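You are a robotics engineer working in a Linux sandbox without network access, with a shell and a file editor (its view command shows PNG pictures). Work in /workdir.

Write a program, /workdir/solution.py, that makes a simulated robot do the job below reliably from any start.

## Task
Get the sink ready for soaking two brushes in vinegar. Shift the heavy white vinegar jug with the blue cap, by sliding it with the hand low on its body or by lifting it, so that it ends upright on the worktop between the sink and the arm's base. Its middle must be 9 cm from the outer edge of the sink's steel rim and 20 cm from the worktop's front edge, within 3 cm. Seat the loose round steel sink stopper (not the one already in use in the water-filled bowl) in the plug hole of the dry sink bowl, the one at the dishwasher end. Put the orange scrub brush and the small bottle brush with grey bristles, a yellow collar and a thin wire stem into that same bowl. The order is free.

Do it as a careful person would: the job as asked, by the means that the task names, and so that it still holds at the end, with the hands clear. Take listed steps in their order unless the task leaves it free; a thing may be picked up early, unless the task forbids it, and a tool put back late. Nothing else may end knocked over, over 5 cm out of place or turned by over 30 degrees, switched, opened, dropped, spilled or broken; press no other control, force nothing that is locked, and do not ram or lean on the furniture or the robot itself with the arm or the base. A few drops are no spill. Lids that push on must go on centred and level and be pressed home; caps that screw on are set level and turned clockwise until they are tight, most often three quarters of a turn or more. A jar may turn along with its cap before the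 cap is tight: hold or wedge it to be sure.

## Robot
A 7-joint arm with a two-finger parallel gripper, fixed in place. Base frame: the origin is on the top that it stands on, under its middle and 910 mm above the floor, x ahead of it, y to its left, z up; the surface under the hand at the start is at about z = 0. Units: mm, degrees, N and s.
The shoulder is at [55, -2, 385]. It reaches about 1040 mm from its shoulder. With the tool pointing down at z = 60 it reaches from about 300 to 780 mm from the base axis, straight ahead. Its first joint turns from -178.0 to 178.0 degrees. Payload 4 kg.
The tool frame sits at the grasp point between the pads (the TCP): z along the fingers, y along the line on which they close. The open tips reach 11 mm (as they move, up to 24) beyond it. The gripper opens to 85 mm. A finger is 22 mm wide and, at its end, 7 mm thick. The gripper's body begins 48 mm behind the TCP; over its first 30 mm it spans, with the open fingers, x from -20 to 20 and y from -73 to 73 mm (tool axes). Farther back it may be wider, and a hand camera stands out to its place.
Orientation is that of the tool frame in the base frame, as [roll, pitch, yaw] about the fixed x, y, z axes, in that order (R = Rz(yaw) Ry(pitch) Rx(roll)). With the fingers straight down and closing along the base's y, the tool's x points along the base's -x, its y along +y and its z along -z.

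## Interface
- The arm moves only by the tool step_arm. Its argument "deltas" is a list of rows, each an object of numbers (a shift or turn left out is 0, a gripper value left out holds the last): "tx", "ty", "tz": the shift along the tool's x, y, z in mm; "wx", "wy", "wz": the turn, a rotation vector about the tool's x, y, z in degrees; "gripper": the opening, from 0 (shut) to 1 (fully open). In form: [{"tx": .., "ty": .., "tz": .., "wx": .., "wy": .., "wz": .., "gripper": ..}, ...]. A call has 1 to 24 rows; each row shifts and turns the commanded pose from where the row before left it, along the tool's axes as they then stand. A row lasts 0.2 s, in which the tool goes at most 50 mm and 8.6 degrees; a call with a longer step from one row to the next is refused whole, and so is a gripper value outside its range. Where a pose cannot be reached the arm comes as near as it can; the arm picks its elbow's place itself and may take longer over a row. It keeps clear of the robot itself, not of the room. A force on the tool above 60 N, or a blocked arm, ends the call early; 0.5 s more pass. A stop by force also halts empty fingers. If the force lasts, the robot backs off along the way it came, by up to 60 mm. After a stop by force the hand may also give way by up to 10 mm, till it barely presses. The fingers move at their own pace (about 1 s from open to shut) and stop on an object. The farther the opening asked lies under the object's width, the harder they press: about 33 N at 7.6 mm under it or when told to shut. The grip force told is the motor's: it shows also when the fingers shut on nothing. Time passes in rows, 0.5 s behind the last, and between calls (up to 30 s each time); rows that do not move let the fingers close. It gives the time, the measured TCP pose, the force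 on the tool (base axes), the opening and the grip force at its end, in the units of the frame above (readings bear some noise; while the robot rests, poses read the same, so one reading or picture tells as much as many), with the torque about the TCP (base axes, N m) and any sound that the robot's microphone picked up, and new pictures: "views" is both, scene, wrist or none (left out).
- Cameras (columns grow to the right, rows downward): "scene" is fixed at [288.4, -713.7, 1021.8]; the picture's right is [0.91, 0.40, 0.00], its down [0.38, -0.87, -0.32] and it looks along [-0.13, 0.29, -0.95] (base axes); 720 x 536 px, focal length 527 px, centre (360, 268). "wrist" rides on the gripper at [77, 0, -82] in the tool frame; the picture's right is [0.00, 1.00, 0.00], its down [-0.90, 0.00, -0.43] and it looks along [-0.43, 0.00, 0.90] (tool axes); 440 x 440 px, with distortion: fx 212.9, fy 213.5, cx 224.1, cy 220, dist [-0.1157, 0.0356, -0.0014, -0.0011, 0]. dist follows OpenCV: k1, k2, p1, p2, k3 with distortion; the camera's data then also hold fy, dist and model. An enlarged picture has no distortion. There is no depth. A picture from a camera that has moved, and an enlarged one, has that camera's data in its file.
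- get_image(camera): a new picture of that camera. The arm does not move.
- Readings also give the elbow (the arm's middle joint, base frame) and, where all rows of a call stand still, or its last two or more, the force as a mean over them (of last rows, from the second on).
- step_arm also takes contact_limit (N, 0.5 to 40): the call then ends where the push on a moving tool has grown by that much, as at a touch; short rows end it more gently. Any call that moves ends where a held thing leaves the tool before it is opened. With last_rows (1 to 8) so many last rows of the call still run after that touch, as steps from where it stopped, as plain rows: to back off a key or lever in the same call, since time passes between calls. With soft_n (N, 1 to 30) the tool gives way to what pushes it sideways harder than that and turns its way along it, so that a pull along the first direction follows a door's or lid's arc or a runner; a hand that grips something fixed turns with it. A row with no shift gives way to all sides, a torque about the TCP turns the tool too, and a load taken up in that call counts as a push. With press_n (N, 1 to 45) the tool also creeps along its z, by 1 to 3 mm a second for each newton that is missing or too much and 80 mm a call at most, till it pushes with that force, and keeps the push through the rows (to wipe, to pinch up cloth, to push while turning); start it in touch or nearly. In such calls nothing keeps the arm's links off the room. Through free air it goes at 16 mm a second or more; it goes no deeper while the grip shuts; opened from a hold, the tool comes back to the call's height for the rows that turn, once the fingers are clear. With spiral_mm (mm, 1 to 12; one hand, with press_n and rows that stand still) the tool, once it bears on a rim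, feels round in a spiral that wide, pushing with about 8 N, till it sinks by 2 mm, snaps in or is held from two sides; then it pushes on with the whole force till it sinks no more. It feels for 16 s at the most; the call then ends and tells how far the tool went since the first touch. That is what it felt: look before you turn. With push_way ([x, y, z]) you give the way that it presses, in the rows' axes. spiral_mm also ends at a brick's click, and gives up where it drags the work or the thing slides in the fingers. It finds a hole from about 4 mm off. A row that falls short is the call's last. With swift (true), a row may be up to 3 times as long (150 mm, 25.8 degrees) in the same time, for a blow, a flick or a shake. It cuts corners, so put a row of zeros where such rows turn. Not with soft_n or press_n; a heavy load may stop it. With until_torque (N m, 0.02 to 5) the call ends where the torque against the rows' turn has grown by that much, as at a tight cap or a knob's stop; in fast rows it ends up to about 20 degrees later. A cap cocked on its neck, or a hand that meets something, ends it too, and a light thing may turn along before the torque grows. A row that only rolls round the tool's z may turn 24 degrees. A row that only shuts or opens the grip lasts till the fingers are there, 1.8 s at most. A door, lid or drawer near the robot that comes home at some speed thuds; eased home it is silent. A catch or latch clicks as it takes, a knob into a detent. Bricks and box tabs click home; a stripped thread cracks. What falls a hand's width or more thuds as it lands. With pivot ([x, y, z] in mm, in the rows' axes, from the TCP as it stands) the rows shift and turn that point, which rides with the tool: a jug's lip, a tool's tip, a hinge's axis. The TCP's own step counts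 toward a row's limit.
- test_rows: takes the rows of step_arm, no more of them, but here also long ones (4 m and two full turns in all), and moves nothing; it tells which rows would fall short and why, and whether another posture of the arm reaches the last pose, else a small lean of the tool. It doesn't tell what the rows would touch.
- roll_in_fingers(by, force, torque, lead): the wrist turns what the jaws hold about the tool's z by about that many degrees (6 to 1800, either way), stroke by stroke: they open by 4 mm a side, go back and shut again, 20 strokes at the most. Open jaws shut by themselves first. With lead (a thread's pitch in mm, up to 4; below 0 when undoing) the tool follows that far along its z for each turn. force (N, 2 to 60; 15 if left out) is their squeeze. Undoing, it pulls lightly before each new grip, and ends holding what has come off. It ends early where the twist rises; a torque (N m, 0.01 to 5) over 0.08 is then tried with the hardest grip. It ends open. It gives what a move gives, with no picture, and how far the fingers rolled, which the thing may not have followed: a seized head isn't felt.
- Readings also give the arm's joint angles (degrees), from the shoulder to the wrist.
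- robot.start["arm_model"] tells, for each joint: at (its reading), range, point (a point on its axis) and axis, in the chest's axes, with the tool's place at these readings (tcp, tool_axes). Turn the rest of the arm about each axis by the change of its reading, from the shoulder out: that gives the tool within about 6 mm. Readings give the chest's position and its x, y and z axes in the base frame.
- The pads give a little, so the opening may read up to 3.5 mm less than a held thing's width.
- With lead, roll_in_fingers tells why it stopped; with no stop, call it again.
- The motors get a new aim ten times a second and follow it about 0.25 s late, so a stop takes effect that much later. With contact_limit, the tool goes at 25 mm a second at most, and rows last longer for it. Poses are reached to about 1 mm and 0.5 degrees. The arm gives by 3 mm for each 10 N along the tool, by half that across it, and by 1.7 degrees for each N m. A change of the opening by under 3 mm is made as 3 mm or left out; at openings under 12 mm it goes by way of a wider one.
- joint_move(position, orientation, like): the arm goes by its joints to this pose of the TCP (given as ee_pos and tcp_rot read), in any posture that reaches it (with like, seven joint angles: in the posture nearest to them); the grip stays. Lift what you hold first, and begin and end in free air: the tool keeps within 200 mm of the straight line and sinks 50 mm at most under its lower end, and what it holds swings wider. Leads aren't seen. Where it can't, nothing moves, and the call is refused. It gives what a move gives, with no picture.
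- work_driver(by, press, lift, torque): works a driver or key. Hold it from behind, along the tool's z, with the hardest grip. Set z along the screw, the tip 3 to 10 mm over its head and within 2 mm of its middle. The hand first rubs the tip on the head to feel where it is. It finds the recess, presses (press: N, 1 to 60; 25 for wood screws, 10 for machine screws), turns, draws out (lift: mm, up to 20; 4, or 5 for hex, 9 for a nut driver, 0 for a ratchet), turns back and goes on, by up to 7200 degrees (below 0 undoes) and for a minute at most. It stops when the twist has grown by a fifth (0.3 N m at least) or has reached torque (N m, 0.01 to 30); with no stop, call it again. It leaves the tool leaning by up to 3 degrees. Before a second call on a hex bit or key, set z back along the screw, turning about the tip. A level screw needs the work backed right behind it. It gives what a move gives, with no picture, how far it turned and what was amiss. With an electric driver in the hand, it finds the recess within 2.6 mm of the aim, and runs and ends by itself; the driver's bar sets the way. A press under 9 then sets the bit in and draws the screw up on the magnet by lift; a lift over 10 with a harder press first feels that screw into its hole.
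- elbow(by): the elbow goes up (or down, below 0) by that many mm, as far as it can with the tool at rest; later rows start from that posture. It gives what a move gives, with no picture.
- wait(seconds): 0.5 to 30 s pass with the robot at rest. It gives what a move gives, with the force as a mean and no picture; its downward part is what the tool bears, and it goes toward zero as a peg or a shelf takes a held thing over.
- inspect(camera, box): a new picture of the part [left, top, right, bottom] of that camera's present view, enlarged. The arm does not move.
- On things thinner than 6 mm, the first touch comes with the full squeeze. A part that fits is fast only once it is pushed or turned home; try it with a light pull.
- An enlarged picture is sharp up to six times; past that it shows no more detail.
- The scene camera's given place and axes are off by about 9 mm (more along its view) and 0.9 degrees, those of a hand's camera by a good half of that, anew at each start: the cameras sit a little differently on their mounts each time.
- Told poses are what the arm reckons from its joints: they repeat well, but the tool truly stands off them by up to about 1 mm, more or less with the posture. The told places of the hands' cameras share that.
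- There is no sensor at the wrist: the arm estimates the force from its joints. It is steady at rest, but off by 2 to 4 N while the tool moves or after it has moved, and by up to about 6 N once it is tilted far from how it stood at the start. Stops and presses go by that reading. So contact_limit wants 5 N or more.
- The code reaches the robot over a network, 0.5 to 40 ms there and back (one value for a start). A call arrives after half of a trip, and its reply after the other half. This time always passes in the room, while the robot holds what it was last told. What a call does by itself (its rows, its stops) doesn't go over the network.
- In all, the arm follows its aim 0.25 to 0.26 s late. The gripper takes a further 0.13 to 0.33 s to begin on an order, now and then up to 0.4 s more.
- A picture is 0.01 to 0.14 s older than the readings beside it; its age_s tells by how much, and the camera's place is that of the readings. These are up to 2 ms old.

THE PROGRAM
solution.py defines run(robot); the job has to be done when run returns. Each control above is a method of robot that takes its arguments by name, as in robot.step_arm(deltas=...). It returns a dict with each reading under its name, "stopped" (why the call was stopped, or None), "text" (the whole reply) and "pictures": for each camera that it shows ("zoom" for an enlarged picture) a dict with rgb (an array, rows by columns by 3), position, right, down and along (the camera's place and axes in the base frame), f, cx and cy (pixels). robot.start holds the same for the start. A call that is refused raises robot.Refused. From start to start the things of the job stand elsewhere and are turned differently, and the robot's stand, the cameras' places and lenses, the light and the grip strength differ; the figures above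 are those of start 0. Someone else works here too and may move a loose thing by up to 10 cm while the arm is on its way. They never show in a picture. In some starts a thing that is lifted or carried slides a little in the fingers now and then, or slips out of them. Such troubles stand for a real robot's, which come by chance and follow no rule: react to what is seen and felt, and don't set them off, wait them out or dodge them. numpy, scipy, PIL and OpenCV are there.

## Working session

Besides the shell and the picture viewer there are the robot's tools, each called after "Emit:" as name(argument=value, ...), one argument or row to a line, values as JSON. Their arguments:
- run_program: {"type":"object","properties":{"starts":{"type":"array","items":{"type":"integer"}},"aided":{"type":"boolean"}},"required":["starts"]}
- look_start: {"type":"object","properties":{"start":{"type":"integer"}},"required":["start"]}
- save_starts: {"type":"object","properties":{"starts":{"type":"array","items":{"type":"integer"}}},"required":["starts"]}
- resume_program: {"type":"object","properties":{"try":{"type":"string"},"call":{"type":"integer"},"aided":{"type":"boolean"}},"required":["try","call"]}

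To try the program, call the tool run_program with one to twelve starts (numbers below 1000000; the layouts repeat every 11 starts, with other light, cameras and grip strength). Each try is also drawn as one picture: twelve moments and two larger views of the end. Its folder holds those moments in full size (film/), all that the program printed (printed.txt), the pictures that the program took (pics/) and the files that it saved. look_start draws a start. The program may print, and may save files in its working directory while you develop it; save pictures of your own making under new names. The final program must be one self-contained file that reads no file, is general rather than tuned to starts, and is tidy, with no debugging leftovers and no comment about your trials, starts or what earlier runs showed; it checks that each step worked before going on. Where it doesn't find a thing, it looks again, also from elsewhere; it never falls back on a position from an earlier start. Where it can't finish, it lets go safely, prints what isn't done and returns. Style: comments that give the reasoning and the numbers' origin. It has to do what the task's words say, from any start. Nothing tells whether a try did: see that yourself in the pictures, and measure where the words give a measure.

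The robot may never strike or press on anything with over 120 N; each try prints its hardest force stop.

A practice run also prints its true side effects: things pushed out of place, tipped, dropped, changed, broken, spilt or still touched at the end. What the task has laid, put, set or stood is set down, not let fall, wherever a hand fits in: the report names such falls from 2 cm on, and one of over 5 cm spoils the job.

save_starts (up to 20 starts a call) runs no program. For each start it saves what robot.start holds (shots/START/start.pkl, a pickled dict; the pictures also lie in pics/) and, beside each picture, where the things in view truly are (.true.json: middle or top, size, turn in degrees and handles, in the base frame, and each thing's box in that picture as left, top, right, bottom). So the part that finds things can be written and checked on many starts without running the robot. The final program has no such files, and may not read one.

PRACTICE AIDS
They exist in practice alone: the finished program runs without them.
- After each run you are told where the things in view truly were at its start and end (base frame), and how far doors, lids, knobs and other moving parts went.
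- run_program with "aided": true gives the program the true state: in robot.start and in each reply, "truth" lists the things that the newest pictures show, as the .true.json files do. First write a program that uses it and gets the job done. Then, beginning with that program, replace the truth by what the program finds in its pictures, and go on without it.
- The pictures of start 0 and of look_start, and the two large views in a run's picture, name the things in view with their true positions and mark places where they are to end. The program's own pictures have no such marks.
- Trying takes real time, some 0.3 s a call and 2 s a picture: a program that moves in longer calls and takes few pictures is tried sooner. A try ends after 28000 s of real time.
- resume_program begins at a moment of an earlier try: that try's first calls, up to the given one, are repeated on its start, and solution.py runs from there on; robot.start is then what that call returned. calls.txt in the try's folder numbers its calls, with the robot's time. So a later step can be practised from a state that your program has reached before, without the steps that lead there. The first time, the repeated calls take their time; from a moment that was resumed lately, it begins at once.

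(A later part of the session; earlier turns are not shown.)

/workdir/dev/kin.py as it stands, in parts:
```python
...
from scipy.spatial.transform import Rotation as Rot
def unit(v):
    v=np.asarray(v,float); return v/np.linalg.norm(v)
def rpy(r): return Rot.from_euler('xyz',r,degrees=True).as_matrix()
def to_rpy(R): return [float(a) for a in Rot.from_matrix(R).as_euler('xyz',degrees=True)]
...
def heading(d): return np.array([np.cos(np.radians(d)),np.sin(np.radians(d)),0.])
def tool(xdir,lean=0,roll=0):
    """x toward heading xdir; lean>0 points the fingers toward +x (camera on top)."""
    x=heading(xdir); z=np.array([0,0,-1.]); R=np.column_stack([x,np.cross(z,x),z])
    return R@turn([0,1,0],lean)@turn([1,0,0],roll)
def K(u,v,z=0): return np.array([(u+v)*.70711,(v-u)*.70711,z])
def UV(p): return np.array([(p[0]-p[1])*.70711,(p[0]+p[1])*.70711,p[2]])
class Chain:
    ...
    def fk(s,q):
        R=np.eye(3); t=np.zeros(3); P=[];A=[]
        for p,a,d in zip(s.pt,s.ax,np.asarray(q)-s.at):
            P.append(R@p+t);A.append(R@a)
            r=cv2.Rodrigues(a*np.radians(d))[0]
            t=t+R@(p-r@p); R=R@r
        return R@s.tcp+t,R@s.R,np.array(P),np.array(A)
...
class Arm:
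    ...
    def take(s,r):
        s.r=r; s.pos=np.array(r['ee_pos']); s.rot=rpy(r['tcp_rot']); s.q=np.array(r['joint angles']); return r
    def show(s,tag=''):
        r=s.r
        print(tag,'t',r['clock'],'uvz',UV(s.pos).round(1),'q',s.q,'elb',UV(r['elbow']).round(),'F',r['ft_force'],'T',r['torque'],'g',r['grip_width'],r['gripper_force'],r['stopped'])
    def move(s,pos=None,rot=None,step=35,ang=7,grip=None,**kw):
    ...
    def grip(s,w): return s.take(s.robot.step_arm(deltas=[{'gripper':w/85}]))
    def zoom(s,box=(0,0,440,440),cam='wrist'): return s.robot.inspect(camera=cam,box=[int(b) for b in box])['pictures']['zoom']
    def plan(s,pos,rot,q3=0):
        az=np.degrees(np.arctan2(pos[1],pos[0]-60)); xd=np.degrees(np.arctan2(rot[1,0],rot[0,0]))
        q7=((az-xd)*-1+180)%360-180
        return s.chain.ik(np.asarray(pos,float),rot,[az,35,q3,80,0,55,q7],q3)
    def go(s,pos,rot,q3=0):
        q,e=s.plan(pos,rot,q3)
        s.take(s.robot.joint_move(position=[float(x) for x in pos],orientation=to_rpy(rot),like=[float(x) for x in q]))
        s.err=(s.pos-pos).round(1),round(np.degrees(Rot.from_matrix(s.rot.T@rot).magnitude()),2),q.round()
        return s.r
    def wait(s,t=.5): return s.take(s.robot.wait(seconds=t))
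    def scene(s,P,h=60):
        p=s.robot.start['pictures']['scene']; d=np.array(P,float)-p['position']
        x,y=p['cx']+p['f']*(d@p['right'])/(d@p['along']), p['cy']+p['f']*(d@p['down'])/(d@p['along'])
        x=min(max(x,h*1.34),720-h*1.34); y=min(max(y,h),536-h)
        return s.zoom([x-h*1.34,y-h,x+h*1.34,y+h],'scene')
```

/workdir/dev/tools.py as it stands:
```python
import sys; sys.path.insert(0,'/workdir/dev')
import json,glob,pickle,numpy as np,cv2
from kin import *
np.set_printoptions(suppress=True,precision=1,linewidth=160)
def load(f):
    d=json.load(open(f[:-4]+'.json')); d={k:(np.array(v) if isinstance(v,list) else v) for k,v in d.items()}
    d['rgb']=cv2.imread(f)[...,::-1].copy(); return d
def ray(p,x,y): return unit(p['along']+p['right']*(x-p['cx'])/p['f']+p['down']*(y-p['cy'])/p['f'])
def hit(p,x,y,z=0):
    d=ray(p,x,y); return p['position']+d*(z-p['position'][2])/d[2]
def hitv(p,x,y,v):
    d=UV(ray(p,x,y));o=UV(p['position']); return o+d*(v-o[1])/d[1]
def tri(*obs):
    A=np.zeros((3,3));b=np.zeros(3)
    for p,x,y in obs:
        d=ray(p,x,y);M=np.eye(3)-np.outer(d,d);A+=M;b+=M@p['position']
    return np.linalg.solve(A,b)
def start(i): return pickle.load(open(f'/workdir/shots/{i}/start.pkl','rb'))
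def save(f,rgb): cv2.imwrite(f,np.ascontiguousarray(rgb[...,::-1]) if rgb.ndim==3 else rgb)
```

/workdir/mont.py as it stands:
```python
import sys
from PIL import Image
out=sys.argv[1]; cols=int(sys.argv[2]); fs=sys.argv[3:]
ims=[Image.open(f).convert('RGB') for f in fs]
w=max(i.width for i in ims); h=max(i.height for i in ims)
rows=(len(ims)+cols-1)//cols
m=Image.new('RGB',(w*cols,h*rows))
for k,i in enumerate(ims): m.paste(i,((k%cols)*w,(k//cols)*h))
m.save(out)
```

Emit:
run_program(
  starts=[8],
  aided=true,
)

```text
start 8: the program ran to its end; ended at 46 s after 40 calls; force stops 0; side effects: none; picture: runs/005_start8/film.png
truly, at the start (base frame, mm): cleaning vinegar jug middle [154.0, -299.0, 157.0], turned 133.0 degrees; sink-side worktop top [293.0, -364.0, 0.0], turned 135.0 degrees; sink stopper middle [139.0, -603.0, 14.0], turned 135.0 degrees; right plug hole top [416.0, -650.0, -176.0], turned 135.0 degrees; bottle brush middle [45.0, -542.0, 15.0], turned 126.0 degrees; right sink bowl top [411.0, -672.0, -159.0], turned 135.0 degrees; scrub brush middle [25.0, -584.0, 27.0], turned 135.0 degrees; vinegar jug cap middle [165.0, -318.0, 309.0], turned 133.0 degrees; rinse aid cap middle [-36.0, -573.0, 121.0], turned 135.0 degrees; dish brush middle [11.0, -680.0, 123.0], turned -45.0 degrees; rinse aid bottle middle [-36.0, -573.0, 72.0], turned 135.0 degrees; crumpled plastic wrap middle [101.0, -476.0, 19.0]; golf ball middle [8.0, -617.0, 39.0], turned 135.0 degrees; sink caddy middle [-5.0, -610.0, 48.0], turned 135.0 degrees; straw brush middle [33.0, -721.0, 89.0], turned -47.0 degrees; spout brush middle [69.0, -731.0, 106.0], turned -47.0 degrees
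truly, at the end (base frame, mm): cleaning vinegar jug middle [276.0, -360.0, 157.0], turned 133.0 degrees; sink stopper middle [139.0, -603.0, 14.0], turned 135.0 degrees; right plug hole top [416.0, -650.0, -176.0], turned 135.0 degrees; bottle brush middle [45.0, -542.0, 15.0], turned 126.0 degrees; right sink bowl top [411.0, -672.0, -159.0], turned 135.0 degrees; scrub brush middle [25.0, -584.0, 27.0], turned 135.0 degrees; vinegar jug cap middle [288.0, -379.0, 309.0], turned 133.0 degrees; big plastic cup middle [280.0, -175.0, 142.0], turned 180.0 degrees; big plastic cup middle [280.0, -175.0, 122.0], turned 112.0 degrees; big plastic cup middle [280.0, -175.0, 103.0], turned 135.0 degrees; pull-down spray head middle [401.0, -726.0, 198.0], slid to -0.0 (shut 0.0, open 60.0); crumpled plastic wrap middle [101.0, -476.0, 19.0]
truly, parts that move: pull-down spray head slides from 0 (shut) to 60 (open) mm: -0 at the start, -0 to -0 on the way, -0 at the end
 [101.   8. 800.] F [-1.0, -1.1, -10.4] T [0.24, 0.0, 0.02] g 45.8 30.4 None
lift t 21.1 uvz [ 342.1 -108.2  330.7] q [-70.7   8.9   1.4 111.8  -0.2  59.5  12.1] elb [ 98.   9. 801.] F [-0.9, -0.9, -10.5] T [0.18, 0.06, 0.06] g 45.8 30.6 None
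lift t 23.1 uvz [ 342.2 -108.   335.9] q [-7.060e+01  8.500e+00  1.400e+00  1.111e+02 -1.000e-01  6.050e+01
  1.200e+01] elb [ 97.  11. 801.] F [-1.2, -0.7, -10.5] T [0.09, -0.06, -0.03] g 45.8 30.7 None
lift t 25.1 uvz [ 342.1 -107.9  340.2] q [-7.050e+01  8.200e+00  1.400e+00  1.106e+02 -1.000e-01  6.130e+01
  1.200e+01] elb [ 94.  12. 801.] F [-0.4, -1.0, -9.3] T [0.06, -0.04, 0.03] g 45.8 30.4 None
lift t 27.1 uvz [ 341.7 -108.2  345.9] q [-7.050e+01  7.800e+00  1.500e+00  1.099e+02 -1.000e-01  6.240e+01
  1.210e+01] elb [ 92.  13. 802.] F [-0.8, -0.7, -9.3] T [0.12, 0.05, 0.1] g 45.8 30.8 None
(array([-0.2, -0.6, -0.7]), np.float64(0.1)) t 30.7 uvz [471.4 -63.5 345.2] q [-59.5  21.3  -0.8  91.5   0.4  67.3  -1.3] elb [190.  -1. 777.] F [0.1, 0.2, -10.3] T [-0.02, 0.0, 0.12] g 45.8 30.2 None
 t 31.7 uvz [471.3 -63.6 345.5] q [-59.5  21.3  -0.8  91.5   0.4  67.3  -1.3] elb [189.  -1. 777.] F [0.0, 0.5, -10.3] T [-0.06, -0.02, 0.13] g 45.8 30.7 None
down t 33.8 uvz [471.4 -63.4 341.3] q [-59.5  21.5  -0.7  92.    0.4  66.6  -1.3] elb [191.  -1. 776.] F [0.6, 0.4, -9.7] T [-0.03, 0.03, 0.12] g 45.8 30.5 None
down t 35.7 uvz [471.4 -63.6 335.9] q [-59.5  21.8  -0.7  92.6   0.3  65.7  -1.3] elb [193.  -2. 775.] F [-0.3, 0.4, -9.5] T [-0.14, -0.06, 0.27] g 45.8 30.6 None
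down t 37.7 uvz [471.6 -63.4 331.1] q [-59.5  22.1  -0.7  93.1   0.3  64.9  -1.3] elb [194.  -2. 775.] F [-1.0, -0.1, -8.5] T [0.01, -0.01, 0.27] g 45.8 30.5 None
down t 39.7 uvz [471.9 -63.7 325.8] q [-59.4  22.4  -0.6  93.7   0.3  64.   -1.3] elb [197.  -3. 774.] F [-0.8, -0.1, -8.7] T [0.03, 0.09, 0.17] g 45.8 30.4 None
down t 41.6 uvz [471.9 -63.5 321. ] q [-59.4  22.7  -0.6  94.2   0.3  63.2  -1.3] elb [199.  -4. 773.] F [-1.2, 0.7, -8.4] T [-0.09, -0.1, -0.05] g 45.8 30.4 None
down t 43.6 uvz [471.1 -63.9 316.6] q [-59.5  22.9  -0.5  94.8   0.3  62.3  -1.2] elb [200.  -4. 772.] F [-0.9, -0.6, -7.7] T [0.13, -0.14, 0.06] g 45.8 30.7 None
 t 45.1 uvz [471.6 -62.8 316.7] q [-59.3  22.9  -0.5  94.9   0.3  62.2  -1.4] elb [199.  -3. 772.] F [-0.9, -0.9, 0.7] T [0.17, -0.25, 0.08] g 85.0 0.1 None
 t 46.3 uvz [471.9 -63.5 396.6] q [-60.6  19.   -2.3  85.2   0.9  75.7  -1.8] elb [173.  -0. 783.] F [-2.6, -0.5, -0.7] T [-0.01, -0.36, 0.05] g 85.0 0.0 None
```

```bash
cd /workdir; head -9 runs/005_start8/printed.txt; python3 mont.py pics/a.png 3 $(ls runs/005_start8/pics/*zoom*.png | head -6)
```

```text
 t 0.0 uvz [ 372.2 -287.9  330.8] q [-87.6  25.    3.9  88.6  -1.8  66.5 -88.3] elb [170. -82. 766.] F [0.0, 0.0, 0.0] T [0.0, 0.0, 0.0] g 85.0 0.0 None
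(array([-0.1,  0.1,  0.6]), np.float64(0.14)) t 1.6 uvz [ 399.9 -200.   420.6] q [-76.9  16.8   3.2  83.7  -0.9  79.4 -99.9] elb [143. -27. 787.] F [-0.3, -1.0, 1.0] T [0.21, -0.11, 0.12] g 85.0 0.0 None
(array([-0.1,  0.3, -0.1]), np.float64(0.14), array([-72.,   5.,   0., 103.,   0.,  72.,  12.])) t 7.9 uvz [ 341.3 -108.   399.9] q [-75.3   4.9  -3.8 102.6   0.5  72.5  11.4] elb [ 71.  20. 804.] F [-0.9, -1.3, 0.3] T [0.19, -0.19, 0.03] g 85.0 0.0 None
(array([ 0.2, -0.7,  0.2]), np.float64(0.0)) t 11.9 uvz [ 342.2 -108.5  316.2] q [-7.080e+01  1.010e+01  1.200e+00  1.134e+02 -1.000e-01  5.660e+01
  1.200e+01] elb [106.   6. 799.] F [-0.3, -1.0, 1.6] T [0.07, 0.14, -0.03] g 85.0 0.0 None
 t 14.2 uvz [ 342.3 -108.   316.4] q [-70.8  10.1   1.2 113.4  -0.2  56.7  12.1] elb [106.   6. 799.] F [-0.5, -1.1, 1.8] T [0.09, 0.12, -0.01] g 45.8 30.3 None
 t 15.2 uvz [ 342.3 -108.   316.4] q [-70.8  10.1   1.2 113.4  -0.2  56.7  12.1] elb [106.   6. 799.] F [-0.5, -1.3, 1.8] T [0.1, 0.13, -0.01] g 45.8 30.6 None
lift t 17.2 uvz [ 341.7 -107.8  318. ] q [-70.8   9.8   1.2 113.3  -0.2  57.   12. ] elb [106.   6. 799.] F [-0.4, -1.6, -9.4] T [0.01, 0.02, 0.09] g 45.8 30.4 None
lift t 19.2 uvz [ 342.  -108.3  325.9] q [-70.7   9.2   1.3 112.3  -0.2  58.5  12.1] elb [101.   8. 800.] F [-1.0, -1.1, -10.4] T [0.24, 0.0, 0.02] g 45.8 30.4 None
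```

View /workdir/pics/a.png

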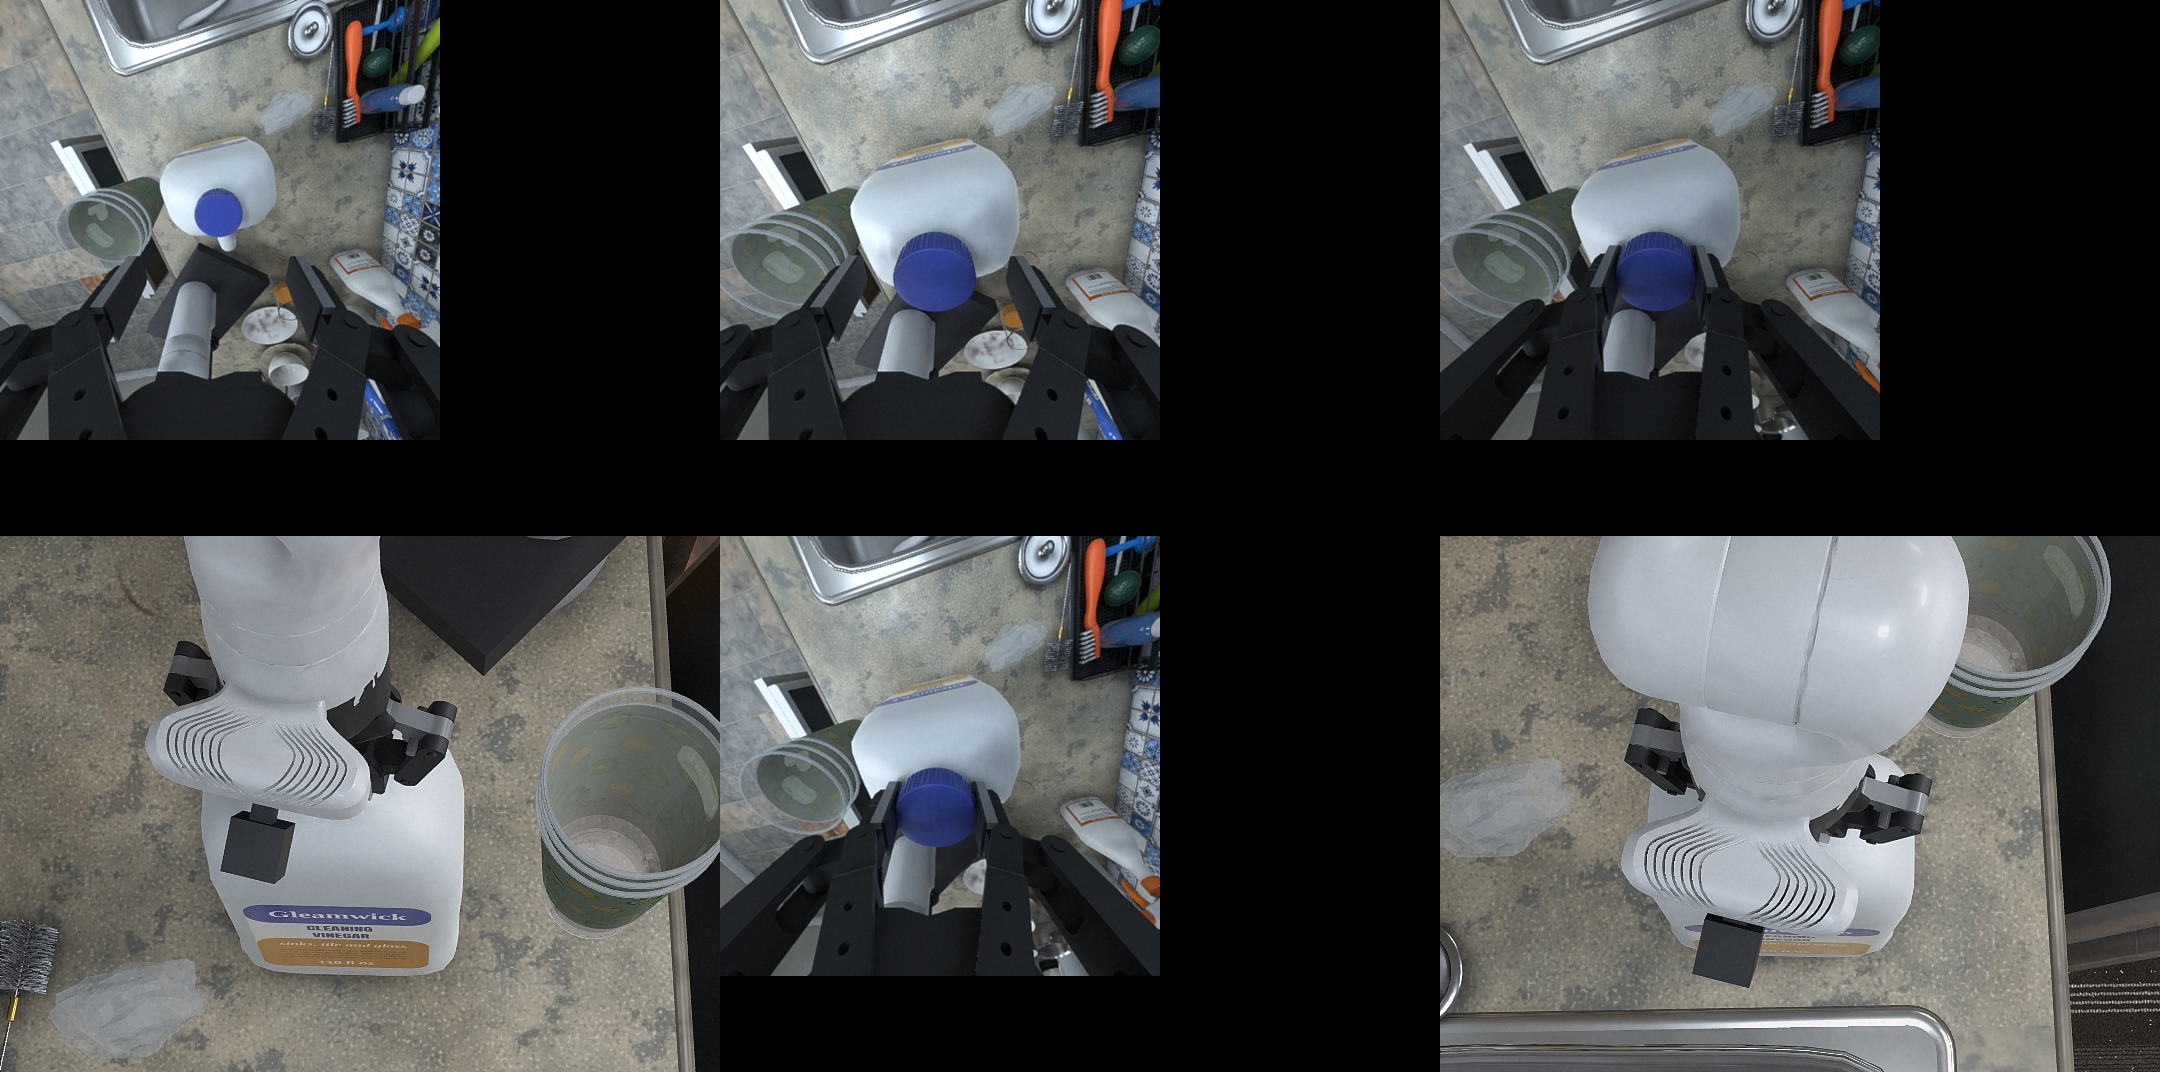

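```bash
cd /workdir; sed -i 's/^def unit(v):/np.set_printoptions(suppress=True,precision=1,linewidth=200)\ndef unit(v):/' dev/kin.py; cat >> dev/kin.py <<'E'
    def at(s,P,span):
        """zoomed wrist picture spanning `span` mm around P"""
        c=s.pos+s.rot@[77,0,-82]; Rc=s.rot@np.array([[0,1,0],[-.903,0,-.43],[-.43,0,.903]]).T
        d=Rc.T@(np.asarray(P,float)-c); x,y=d[:2]/d[2]; r2=x*x+y*y; k=1-.1157*r2+.0356*r2*r2
        x,y=224+213*x*k,220+213*y*k; h=min(220,max(36,213*span/2/d[2]))
        x=min(max(x,h),440-h); y=min(max(y,h),440-h)
        return s.zoom([x-h,y-h,x+h,y+h])
E
cat > dev/e3.py <<'E'
def run(robot):
    a=Arm(robot); a.show()
    T={t['name']:t for t in robot.start['truth']}
    s=np.array(T['sink stopper']['centre']); s[2]=0; hole=np.array([416,-650,-176.])
    a.move(K(400,-250,420)); a.show(a.err)
    R=tool(-50,22); z=R[:,2]
    tip=s+[0,0,16]; g=tip-z*23
    a.go(g-z*60+[0,0,150],R); a.show(a.err); a.at(s,200)
    a.move(g-z*60,grip=34); a.show(a.err); a.at(s,110)
    a.move(g,step=10,contact_limit=8); a.show(a.err); a.at(s+[0,0,15],100)
    a.grip(0); a.show(); a.at(s+[0,0,15],100)
    a.move(g+[0,0,60],step=20); a.show(a.err); a.at(s+[0,0,75],100)
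    a.move(K(640,-200,110),tool(-50,22)); a.show(a.err); a.zoom()
    off=g-s
    a.move(hole+off+[0,0,170]-K(60,0,0)); a.show(a.err); a.at(hole,200)
    a.move(hole+off+[0,0,45]); a.show(a.err); a.at(hole,200); a.scene(hole,200)
    a.move(hole+off+[0,0,-8],step=5,contact_limit=10); a.show(a.err); a.at(hole+[0,0,15],130); a.wait(); a.show()
    a.grip(34); a.show()
    a.move(a.pos-z*80); a.show(a.err); a.at(hole,140)
    a.move(K(640,-200,110)); a.show(a.err); a.at(hole,140)
E
cat dev/kin.py dev/e3.py > solution.py
cat > mont.py <<'E'
import sys
from PIL import Image
out=sys.argv[1]; cols=int(sys.argv[2]); S=int(sys.argv[3]); fs=sys.argv[4:]
ims=[Image.open(f).convert('RGB') for f in fs]
for i in ims: i.thumbnail((S,S),Image.LANCZOS)
w=max(i.width for i in ims); h=max(i.height for i in ims)
rows=(len(ims)+cols-1)//cols
m=Image.new('RGB',(w*cols,h*rows))
for k,i in enumerate(ims): m.paste(i,((k%cols)*w,(k//cols)*h))
m.save(out)
E
```

```text
(no output)
```

Emit:
run_program(
  starts=[3],
  aided=true,
)

```text
start 3: the program ran to its end; ended at 31 s after 26 calls; force stops 0; side effects: none; picture: runs/006_start3/film.png
truly, at the start (base frame, mm): cleaning vinegar jug middle [169.0, -321.0, 157.0], turned 31.0 degrees; sink-side worktop top [293.0, -364.0, 0.0], turned 135.0 degrees; sink stopper middle [139.0, -603.0, 14.0], turned 135.0 degrees; right plug hole top [416.0, -650.0, -176.0], turned 135.0 degrees; bottle brush middle [45.0, -542.0, 15.0], turned 126.0 degrees; right sink bowl top [411.0, -672.0, -159.0], turned 135.0 degrees; scrub brush middle [25.0, -584.0, 27.0], turned 135.0 degrees; big plastic cup middle [280.0, -175.0, 142.0], turned 180.0 degrees; big plastic cup middle [280.0, -175.0, 122.0], turned 112.0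 degrees; big plastic cup middle [280.0, -175.0, 103.0], turned 135.0 degrees; vinegar jug cap middle [149.0, -328.0, 309.0], turned 31.0 degrees
truly, at the end (base frame, mm): cleaning vinegar jug middle [169.0, -321.0, 157.0], turned 31.0 degrees; sink-side worktop top [293.0, -364.0, 0.0], turned 135.0 degrees; sink stopper middle [416.0, -650.0, -162.0], turned 133.0 degrees; right plug hole top [416.0, -650.0, -176.0], turned 135.0 degrees; bottle brush middle [45.0, -542.0, 15.0], turned 126.0 degrees; right sink bowl top [411.0, -672.0, -159.0], turned 135.0 degrees; scrub brush middle [25.0, -584.0, 27.0], turned 135.0 degrees; pull-down spray head middle [401.0, -726.0, 198.0], slid to -0.0 (shut 0.0, open 60.0); soap dispenser pump middle [134.0, -738.0, 62.0], slid to -0.0 (shut 0.0, open 14.0); crumpled plastic wrap middle [101.0, -476.0, 19.0]; pot brush middle [346.0, -613.0, -140.0], turned -123.0 degrees; spout brush middle [69.0, -731.0, 106.0], turned -47.0 degrees; foam sponge middle [114.0, -787.0, 26.0]; plastic cleaning pick middle [43.0, -664.0, 20.0], turned 127.0 degrees; straw brush middle [33.0, -721.0, 89.0], turned -47.0 degrees; dish brush middle [11.0, -680.0, 123.0], turned -45.0 degrees
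truly, parts that move: soap dispenser pump slides from 0 (shut) to 14 (open) mm: -0 at the start, -0 to -0 on the way, -0 at the end; pull-down spray head slides from 0 (shut) to 60 (open) mm: -0 at the start, -0 to -0 on the way, -0 at the end; tap heat collar turns from 0 (shut) to 60 (open) degrees: 0 at the start, 0 to 0 on the way, 0 at the end; tap lever turns from 0 (shut) to 40 (open) degrees: 0 at the start, 0 to 0 on the way, 0 at the end
1] g 85.1 0.0 None
(array([-0.5, -0.4,  0.1]), np.float64(0.32)) t 12.8 uvz [ 493.6 -326.    93.1] q [-97.8  51.8  -8.9  97.2 -29.   17.2  70.1] elb [ 238. -223.  646.] F [0.0, -0.8, 0.2] T [0.11, 0.15, -0.02] g 34.0 0.1 None
(array([0.8, 0.4, 0.6]), np.float64(0.1)) t 15.7 uvz [ 516.4 -326.5   37.9] q [-96.6  59.6 -10.1  93.  -29.   13.   70.3] elb [ 263. -245.  599.] F [0.1, -0.6, 0.0] T [-0.09, 0.06, -0.03] g 34.0 0.3 None
 t 17.3 uvz [ 516.8 -327.3   39.2] q [-96.6  59.5 -10.1  92.9 -28.9  13.   70.3] elb [ 263. -245.  599.] F [1.8, -1.3, 1.8] T [-0.09, 0.08, -0.24] g 16.3 33.3 None
(array([ 0. ,  0.2, -1.1]), np.float64(0.1)) t 18.6 uvz [ 516.  -327.2   96.2] q [-94.7  52.5  -7.   93.8 -28.1  19.4  66.9] elb [ 254. -216.  642.] F [-0.1, 1.1, -2.4] T [-0.1, -0.13, -0.18] g 16.3 33.1 None
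(array([-0.3, -0.7, -1.5]), np.float64(0.49)) t 20.4 uvz [ 640.3 -200.7  108.5] q [-68.2  52.9   4.3  87.6 -29.6  21.3  45.9] elb [349. -95. 638.] F [-0.8, 0.2, -1.3] T [0.03, -0.06, -0.12] g 16.3 32.9 None
(array([ 0.4, -0.2,  1.2]), np.float64(0.14)) t 21.6 uvz [ 685.6 -164.6   32.5] q [-63.   63.5   4.4  80.2 -30.9  17.3  42.1] elb [399. -79. 572.] F [-0.1, 0.7, -0.1] T [-0.08, 0.12, -0.25] g 16.3 33.4 None
(array([0.9, 0.8, 0.2]), np.float64(0.1)) t 22.9 uvz [ 745.3 -163.5  -93.5] q [-59.9  83.2   8.1  57.3 -33.3  20.7  38.5] elb [445. -70. 434.] F [-1.5, -0.8, -0.6] T [-0.16, -0.2, 0.21] g 16.3 32.6 None
(array([-0.3, -0.6,  9.3]), np.float64(0.22)) t 26.0 uvz [ 745.4 -165.3 -137.4] q [-60.4  88.9   7.8  51.9 -33.   20.4  38.1] elb [447. -75. 392.] F [-0.3, -1.0, 1.3] T [0.28, 0.09, 0.14] g 16.3 33.0 stopped in row 11: the force on the tool changed by as much as was asked; the commanded pose now lies on the row's line, as far along as the tool got
 t 27.1 uvz [ 745.4 -164.3 -137.7] q [-60.4  88.9   7.8  52.1 -33.   20.1  38.1] elb [446. -74. 392.] F [-1.0, -2.0, 0.8] T [0.27, -0.11, 0.01] g 16.3 32.9 None
 t 28.3 uvz [ 745.4 -164.3 -137.7] q [-60.4  88.9   7.8  52.1 -33.   20.1  38.1] elb [446. -74. 392.] F [-0.8, -1.8, 0.8] T [0.29, -0.11, 0.01] g 34.0 0.0 None
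(array([-0.9,  0.5,  0.1]), np.float64(0.1)) t 29.4 uvz [ 714.5 -161.9  -63.4] q [-62.2  76.7   4.   68.4 -32.   15.5  41.8] elb [432. -84. 481.] F [-0.3, -1.6, 0.7] T [0.19, 0.04, -0.04] g 34.0 0.0 None
(array([-0.5, -0.1,  0.4]), np.float64(0.1)) t 31.4 uvz [ 639.7 -200.5  110.4] q [-68.9  52.7   3.2  87.8 -28.   21.   44.7] elb [347. -98. 640.] F [-1.3, -0.1, -1.0] T [-0.07, -0.21, 0.1] g 34.0 0.1 None
```

```bash
cd /workdir; python3 mont.py pics/a.png 4 400 $(ls runs/006_start3/pics/*zoom*.png)
```

```text
(no output)
```

View /workdir/pics/a.png

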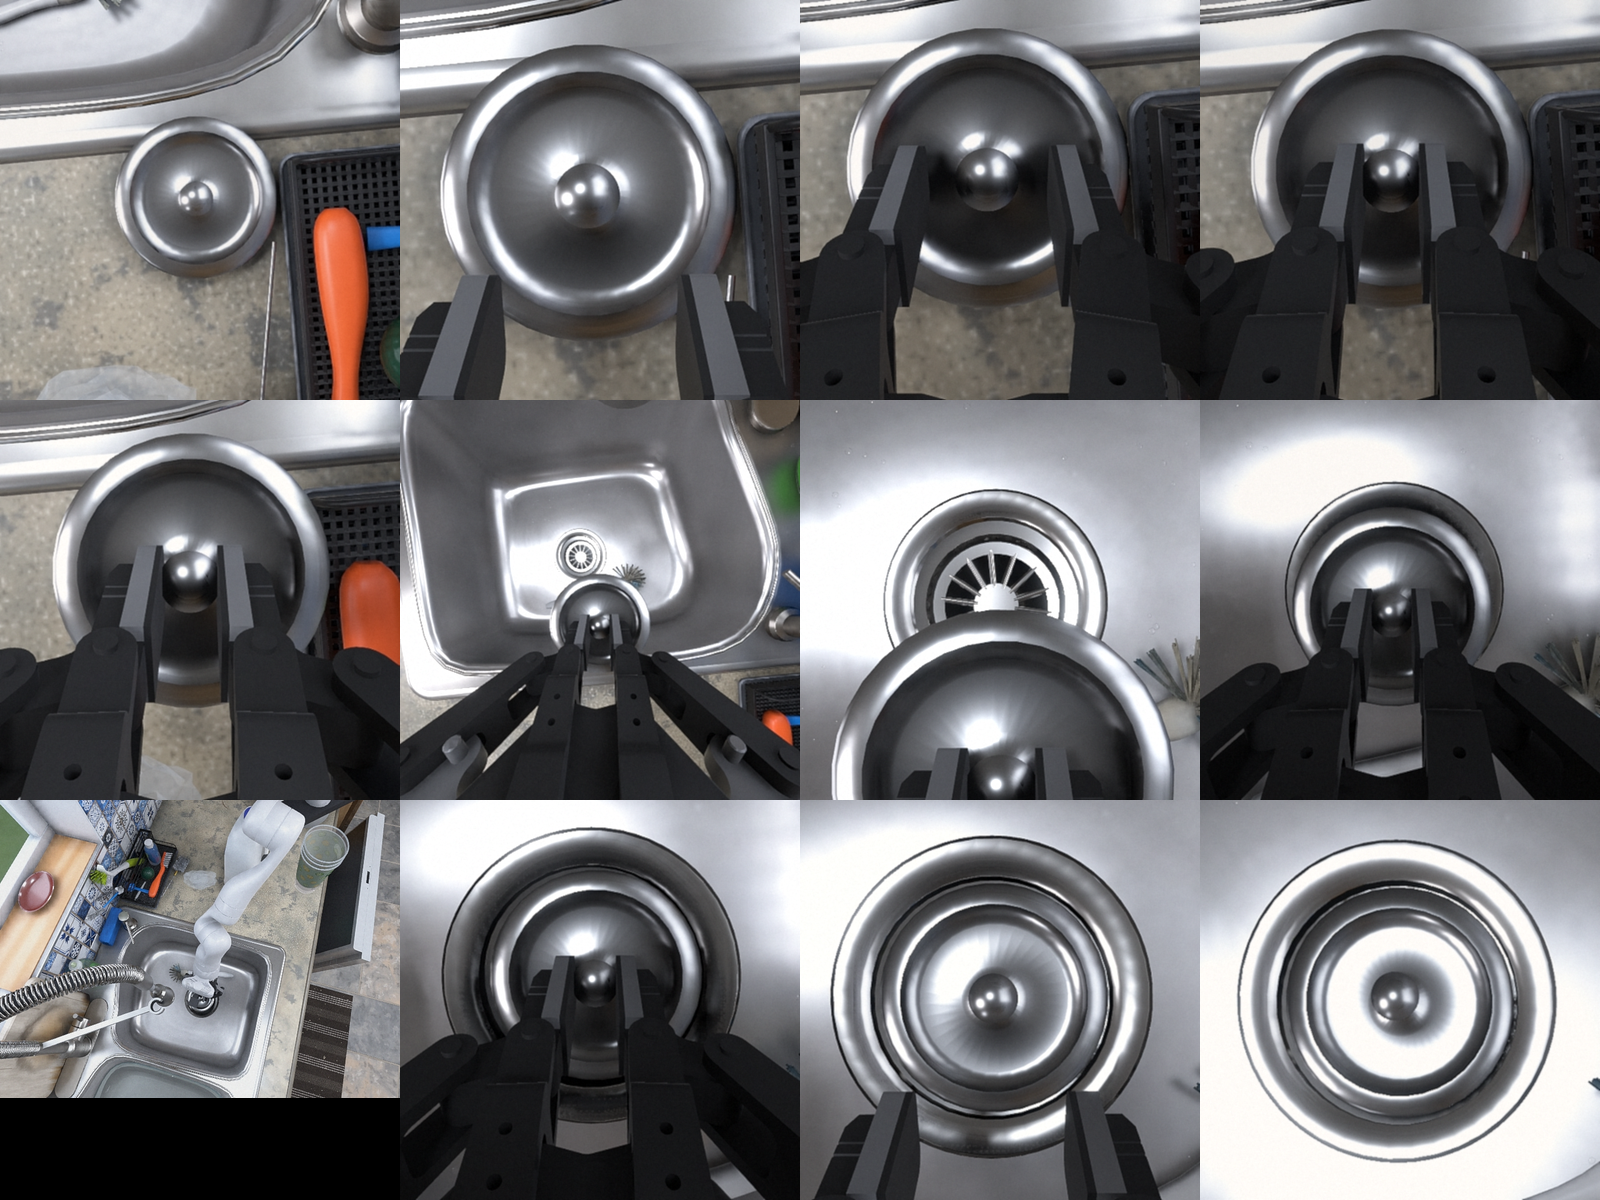

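```bash
cd /workdir; cat >> dev/kin.py <<'E'
    def hop(s,q):
        q0=s.q.copy(); n=int(np.ceil(abs(q-q0).max()/60))
        for k in range(1,n+1):
            qk=q0+(q-q0)*k/n; p,R,_,_=s.chain.fk(qk)
            s.take(s.robot.joint_move(position=[float(x) for x in p],orientation=to_rpy(R),like=[float(x) for x in qk]))
            s.show('hop')
def look_pose(P,dist,xd,lean):
    R=tool(xd,lean); d=R@[-np.sin(np.radians(10)),0,np.cos(np.radians(10))]
    return np.asarray(P,float)-dist*d-R@[77,0,-82],R
E
cat > dev/e4.py <<'E'
def run(robot):
    a=Arm(robot)
    hub=np.r_[(heading(-60)*400)[:2],450]
    d=hub-a.pos; d[2]=0; rise=max(0,400-a.pos[2])
    a.move(a.pos+unit(d)*min(rise,np.linalg.norm(d))+[0,0,rise])
    a.move(hub); a.show()
    q,_=a.plan(hub,tool(-60,20)); a.hop(q)
    a.go(hub,tool(-60,20)); a.zoom(); a.zoom([110,40,330,260])
    G=K(460,-110)
    for dist,xd,ln in [(480,-60,10),(480,-130,5),(500,10,5),(520,-60,-15),(600,-60,25)]:
        a.go(*look_pose(G,dist,xd,ln)); a.at(G,420)
    a.go(*look_pose(K(470,-330),470,-70,10)); a.at(K(470,-330),420); a.at(K(430,-370),240)
    a.go(*look_pose(K(430,-370),260,-80,0)); a.at(K(430,-370),240)
    a.go(*look_pose(K(430,-370),260,-135,20)); a.at(K(430,-370),240)
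    a.go(*look_pose(K(754,-165,-160),480,-55,22)); a.zoom(); a.at(K(754,-165,-160),180)
    a.go(*look_pose(K(320,-110,317),200,-60,0)); a.zoom()
    a.show()
E
cat dev/kin.py dev/e4.py > solution.py
```

```text
(no output)
```

Emit:
run_program(
  starts=[0,7],
)

```text
start 0: the program crashed; ended at 38 s after 18 calls; force stops 1, the hardest at 60 N; side effects: none; picture: runs/007_start0/film.png
truly, at the start (base frame, mm): cleaning vinegar jug middle [137.0, -312.0, 157.0], turned -123.0 degrees; sink-side worktop top [293.0, -364.0, 0.0], turned 135.0 degrees; sink stopper middle [139.0, -603.0, 14.0], turned 135.0 degrees; right plug hole top [416.0, -650.0, -176.0], turned 135.0 degrees; bottle brush middle [45.0, -542.0, 15.0], turned 126.0 degrees; right sink bowl top [411.0, -672.0, -159.0], turned 135.0 degrees; scrub brush middle [25.0, -584.0, 27.0], turned 135.0 degrees; spray bottle trigger middle [-278.0, -236.0, 225.0], turned to -0.0 degrees (shut 0.0, open 20.0); spray bottle middle [-304.0, -262.0, 135.0], turned -135.0 degrees; rinse aid cap middle [-36.0, -573.0, 121.0], turned 135.0 degrees; vinegar jug cap middle [152.0, -296.0, 309.0], turned -123.0 degrees; rinse aid bottle middle [-36.0, -573.0, 72.0], turned 135.0 degrees; used tumbler middle [-212.0, -71.0, 46.0], turned 135.0 degrees; crumpled plastic wrap middle [101.0, -476.0, 19.0]; golf ball middle [8.0, -617.0, 39.0], turned 135.0 degrees; sink caddy middle [-5.0, -610.0, 48.0], turned 135.0 degrees
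truly, at the end (base frame, mm): cleaning vinegar jug middle [137.0, -312.0, 157.0], turned -123.0 degrees; sink-side worktop top [293.0, -364.0, 0.0], turned 135.0 degrees; sink stopper middle [139.0, -603.0, 14.0], turned 135.0 degrees; right plug hole top [416.0, -650.0, -176.0], turned 135.0 degrees; bottle brush middle [45.0, -542.0, 15.0], turned 126.0 degrees; right sink bowl top [411.0, -672.0, -159.0], turned 135.0 degrees; scrub brush middle [25.0, -584.0, 27.0], turned 135.0 degrees; vinegar jug cap middle [152.0, -296.0, 309.0], turned -123.0 degrees
truly, parts that move: spray bottle trigger turns from 0 (shut) to 20 (open) degrees: -0 at the start, -0 to -0 on the way, -0 at the end; pull-down spray head slides from 0 (shut) to 60 (open) mm: -0 at the start, -0 to -0 on the way, -0 at the end
 t 2.3 uvz [ 203.  -280.5  363.5] q [ -62.9   68.8  128.3  105.1  124.2 -117.6 -175.5] elb [413. -93. 532.] F [-0.2, 0.3, 0.3] T [-0.31, -0.24, -0.07] g 85.3 0.0 None
hop t 5.4 uvz [ 255.5 -476.7  357.1] q [ -61.1   46.6   94.4  114.9   89.5  -64.4 -123. ] elb [337. -55. 670.] F [14.3, 35.4, -11.6] T [-3.54, 0.37, -1.7] g 85.3 0.1 None
hop t 6.8 uvz [ 250.  -475.4  351.9] q [ -60.5   43.8   91.5  114.9   92.5  -59.  -117.7] elb [324. -48. 684.] F [0.1, 1.8, 2.4] T [0.04, -0.37, -0.03] g 86.0 0.8 the arm was blocked (hand on something outside); the commanded pose is now the measured one
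hop t 8.6 uvz [ 241.4 -474.6  342.2] q [ -58.8   39.7   86.   116.1   95.7  -47.1 -110.7] elb [306. -34. 705.] F [0.9, 3.1, 1.9] T [-0.08, -0.31, -0.11] g 85.5 0.0 the arm was blocked (hand on something outside); the commanded pose is now the measured one
hop t 11.0 uvz [ 235.7 -482.6  365.2] q [-56.1  32.6  81.2 121.7  81.8 -33.4 -90.1] elb [268. -13. 736.] F [5.2, 8.0, 5.1] T [-0.14, -0.32, 0.1] g 82.7 0.0 the arm was blocked (hand on something outside); the commanded pose is now the measured one
Traceback (most recent call last):
  File "solution.py", line 103, in run
    a.go(*look_pose(G,dist,xd,ln)); a.at(G,420)
    ~~~~^^^^^^^^^^^^^^^^^^^^^^^^^^
  File "solution.py", line 68, in go
    s.take(s.robot.joint_move(position=[float(x) for x in pos],orientation=to_rpy(rot),like=[float(x) for x in q]))
           ~~~~~~~~~~~~~~~~~~^^^^^^^^^^^^^^^^^^^^^^^^^^^^^^^^^^^^^^^^^^^^^^^^^^^^^^^^^^^^^^^^^^^^^^^^^^^^^^^^^^^^^
Refused: it found no way there; nothing moved

start 7: the program crashed; ended at 36 s after 17 calls; force stops 0; side effects: none; picture: runs/007_start7/film.png
truly, at the start (base frame, mm): cleaning vinegar jug middle [131.0, -311.0, 157.0], turned 138.0 degrees; sink-side worktop top [293.0, -364.0, 0.0], turned 135.0 degrees; sink stopper middle [139.0, -603.0, 14.0], turned 135.0 degrees; right plug hole top [416.0, -650.0, -176.0], turned 135.0 degrees; bottle brush middle [45.0, -542.0, 15.0], turned 126.0 degrees; right sink bowl top [411.0, -672.0, -159.0], turned 135.0 degrees; scrub brush middle [25.0, -584.0, 27.0], turned 135.0 degrees; spray bottle trigger middle [-278.0, -236.0, 225.0], turned to -0.0 degrees (shut 0.0, open 20.0); spray bottle middle [-304.0, -262.0, 135.0], turned -135.0 degrees; vinegar jug cap middle [144.0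, -328.0, 309.0], turned 138.0 degrees; rinse aid cap middle [-36.0, -573.0, 121.0], turned 135.0 degrees; rinse aid bottle middle [-36.0, -573.0, 72.0], turned 135.0 degrees; used tumbler middle [-212.0, -71.0, 46.0], turned 135.0 degrees; crumpled plastic wrap middle [101.0, -476.0, 19.0]; golf ball middle [8.0, -617.0, 39.0], turned 135.0 degrees; sink caddy middle [-5.0, -610.0, 48.0], turned 135.0 degrees
truly, at the end (base frame, mm): cleaning vinegar jug middle [131.0, -311.0, 157.0], turned 138.0 degrees; sink-side worktop top [293.0, -364.0, 0.0], turned 135.0 degrees; sink stopper middle [139.0, -603.0, 14.0], turned 135.0 degrees; right plug hole top [416.0, -650.0, -176.0], turned 135.0 degrees; bottle brush middle [45.0, -542.0, 15.0], turned 126.0 degrees; right sink bowl top [411.0, -672.0, -159.0], turned 135.0 degrees; scrub brush middle [25.0, -584.0, 27.0], turned 135.0 degrees; vinegar jug cap middle [144.0, -328.0, 309.0], turned 138.0 degrees
truly, parts that move: spray bottle trigger turns from 0 (shut) to 20 (open) degrees: -0 at the start, -0 to -0 on the way, -0 at the end; tap spout turns from 0 (shut) to -75 (open) degrees: 0 at the start, 0 to 0 on the way, 0 at the end; pull-down spray head slides from 0 (shut) to 60 (open) mm: -0 at the start, -0 to -0 on the way, -0 at the end
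 t 3.9 uvz [ 386.4 -104.2  451.3] q [-31.8   9.6  43.8  90.  173.5 -83.2  76. ] elb [116.  52. 799.] F [-0.8, 0.7, 0.0] T [-0.06, -0.05, 0.1] g 85.1 0.0 None
hop t 7.6 uvz [635.1 -84.8 628.9] q [-42.6   4.5  31.7  95.7 114.4 -35.8  54.9] elb [ 79.  38. 804.] F [-0.3, 0.7, -1.5] T [0.08, -0.31, 0.23] g 85.1 0.0 None
hop t 11.2 uvz [ 549.8 -281.1  653.6] q [-41.1  -1.   31.5 101.7  56.2  11.8  33.3] elb [ 39.  36. 806.] F [0.4, 0.2, -1.9] T [-0.02, -0.15, 0.17] g 85.1 0.0 None
hop t 15.0 uvz [ 386.6 -103.3  449.8] q [-64.8  -5.6   5.9 107.2  -3.8  58.6  12.4] elb [  3.  51. 804.] F [-0.7, -0.2, -0.3] T [-0.06, -0.27, 0.24] g 85.1 0.0 None
Traceback (most recent call last):
  File "solution.py", line 103, in run
    a.go(*look_pose(G,dist,xd,ln)); a.at(G,420)
    ~~~~^^^^^^^^^^^^^^^^^^^^^^^^^^
  File "solution.py", line 68, in go
    s.take(s.robot.joint_move(position=[float(x) for x in pos],orientation=to_rpy(rot),like=[float(x) for x in q]))
           ~~~~~~~~~~~~~~~~~~^^^^^^^^^^^^^^^^^^^^^^^^^^^^^^^^^^^^^^^^^^^^^^^^^^^^^^^^^^^^^^^^^^^^^^^^^^^^^^^^^^^^^
Refused: it found no way there; nothing moved
```

```bash
cd /workdir; tail -4 runs/007_start7/calls.txt; cat > dev/t2.py <<'E'
from tools import *
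a=Arm(type('R',(),{'start':start(8)})())
G=K(460,-110)
for P,dist,xd,ln in [(G,480,-60,10),(G,480,-130,5),(G,500,10,5),(G,520,-60,-15),(G,600,-60,25),(K(470,-330),470,-70,10),(K(430,-370),260,-80,0),(K(430,-370),260,-135,20),(K(754,-165,-160),480,-55,22),(K(320,-110,317),200,-60,0)]:
    p,R=look_pose(P,dist,xd,ln); q,e=a.plan(p,R); print(UV(p),q,round(e,1))
for i in (0,7,3,19):
    s=start(i); p,R,P,A=a.chain.fk(s['joint angles']); print(p-s['ee_pos'],np.degrees(Rot.from_matrix(R.T@rpy(s['tcp_rot'])).magnitude()))
E
cd dev; python3 t2.py
```

```text
13 30.2 s joint_move
14 30.2 s inspect
15 36.3 s joint_move
16 36.3 s inspect
[400.5 -94.1 385.9] [-67.1   5.    0.  106.2  -1.4  58.9   7.7] 0.0
[457.6 -82.4 389.8] [-58.5  17.   -0.   89.5   5.   72.  -72.9] 0.0
[ 445.1 -131.3  409.7] [-72.   17.5   0.   85.   -5.1  76.8  83.1] 0.0
[ 579.9 -142.1  412. ] [-63.6  55.3   0.   18.7   1.1 121.    4. ] 0.0
[276.1 -60.7 472.7] [-78.5 -26.3   0.  118.   -8.5  64.8  20.5] 0.0
[ 414.2 -304.   375.9] [-90.2  22.   -0.   85.5  -3.9  63.2  21.7] 0.0
[ 403.9 -351.7  174.1] [-92.6  44.3   0.   85.7   0.   50.   12.6] 0.0
[ 430.  -280.5  152.7] [-74.4  40.2  -0.  106.5  38.4  28.7 -93.8] 0.0
[ 615.7 -140.6  204.6] [-64.7  38.8  -0.   95.9  -9.   23.8  17.2] 0.0
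[279.2 -99.1 432. ] [-76.2  -4.4   0.  105.9   0.   78.4  16.2] 0.0
[ 0.3 -0.2  0.3] 0.03629554400896019
[ 0.7  0.1 -0.2] 0.06361968832078342
[-0.4 -0.4 -0.1] 0.08437939857912717
[-0.  -0.3  0.1] 0.06267224751769916
```

Emit:
save_starts(
  starts=[20,21,22,23,24,25,26,27,28,29,30,31,32,33,34,35,36,37,38,39],
)

```text
shots/20: start.pkl, pics/000_scene.true.json, pics/000_wrist.true.json
shots/21: start.pkl, pics/000_scene.true.json, pics/000_wrist.true.json
shots/22: start.pkl, pics/000_scene.true.json, pics/000_wrist.true.json
shots/23: start.pkl, pics/000_scene.true.json, pics/000_wrist.true.json
shots/24: start.pkl, pics/000_scene.true.json, pics/000_wrist.true.json
shots/25: start.pkl, pics/000_scene.true.json, pics/000_wrist.true.json
shots/26: start.pkl, pics/000_scene.true.json, pics/000_wrist.true.json
shots/27: start.pkl, pics/000_scene.true.json, pics/000_wrist.true.json
shots/28: start.pkl, pics/000_scene.true.json, pics/000_wrist.true.json
shots/29: start.pkl, pics/000_scene.true.json, pics/000_wrist.true.json
shots/30: start.pkl, pics/000_scene.true.json, pics/000_wrist.true.json
shots/31: start.pkl, pics/000_scene.true.json, pics/000_wrist.true.json
shots/32: start.pkl, pics/000_scene.true.json, pics/000_wrist.true.json
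shots/33: start.pkl, pics/000_scene.true.json, pics/000_wrist.true.json
shots/34: start.pkl, pics/000_scene.true.json, pics/000_wrist.true.json
shots/35: start.pkl, pics/000_scene.true.json, pics/000_wrist.true.json
shots/36: start.pkl, pics/000_scene.true.json, pics/000_wrist.true.json
shots/37: start.pkl, pics/000_scene.true.json, pics/000_wrist.true.json
shots/38: start.pkl, pics/000_scene.true.json, pics/000_wrist.true.json
shots/39: start.pkl, pics/000_scene.true.json, pics/000_wrist.true.json
```

Emit:
save_starts(
  starts=[40,41,42,43,44,45,46,47,48,49,50,51,52,53,54,55,56,57,58,59],
)

```text
shots/40: start.pkl, pics/000_scene.true.json, pics/000_wrist.true.json
shots/41: start.pkl, pics/000_scene.true.json, pics/000_wrist.true.json
shots/42: start.pkl, pics/000_scene.true.json, pics/000_wrist.true.json
shots/43: start.pkl, pics/000_scene.true.json, pics/000_wrist.true.json
shots/44: start.pkl, pics/000_scene.true.json, pics/000_wrist.true.json
shots/45: start.pkl, pics/000_scene.true.json, pics/000_wrist.true.json
shots/46: start.pkl, pics/000_scene.true.json, pics/000_wrist.true.json
shots/47: start.pkl, pics/000_scene.true.json, pics/000_wrist.true.json
shots/48: start.pkl, pics/000_scene.true.json, pics/000_wrist.true.json
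shots/49: start.pkl, pics/000_scene.true.json, pics/000_wrist.true.json
shots/50: start.pkl, pics/000_scene.true.json, pics/000_wrist.true.json
shots/51: start.pkl, pics/000_scene.true.json, pics/000_wrist.true.json
shots/52: start.pkl, pics/000_scene.true.json, pics/000_wrist.true.json
shots/53: start.pkl, pics/000_scene.true.json, pics/000_wrist.true.json
shots/54: start.pkl, pics/000_scene.true.json, pics/000_wrist.true.json
shots/55: start.pkl, pics/000_scene.true.json, pics/000_wrist.true.json
shots/56: start.pkl, pics/000_scene.true.json, pics/000_wrist.true.json
shots/57: start.pkl, pics/000_scene.true.json, pics/000_wrist.true.json
shots/58: start.pkl, pics/000_scene.true.json, pics/000_wrist.true.json
shots/59: start.pkl, pics/000_scene.true.json, pics/000_wrist.true.json
```

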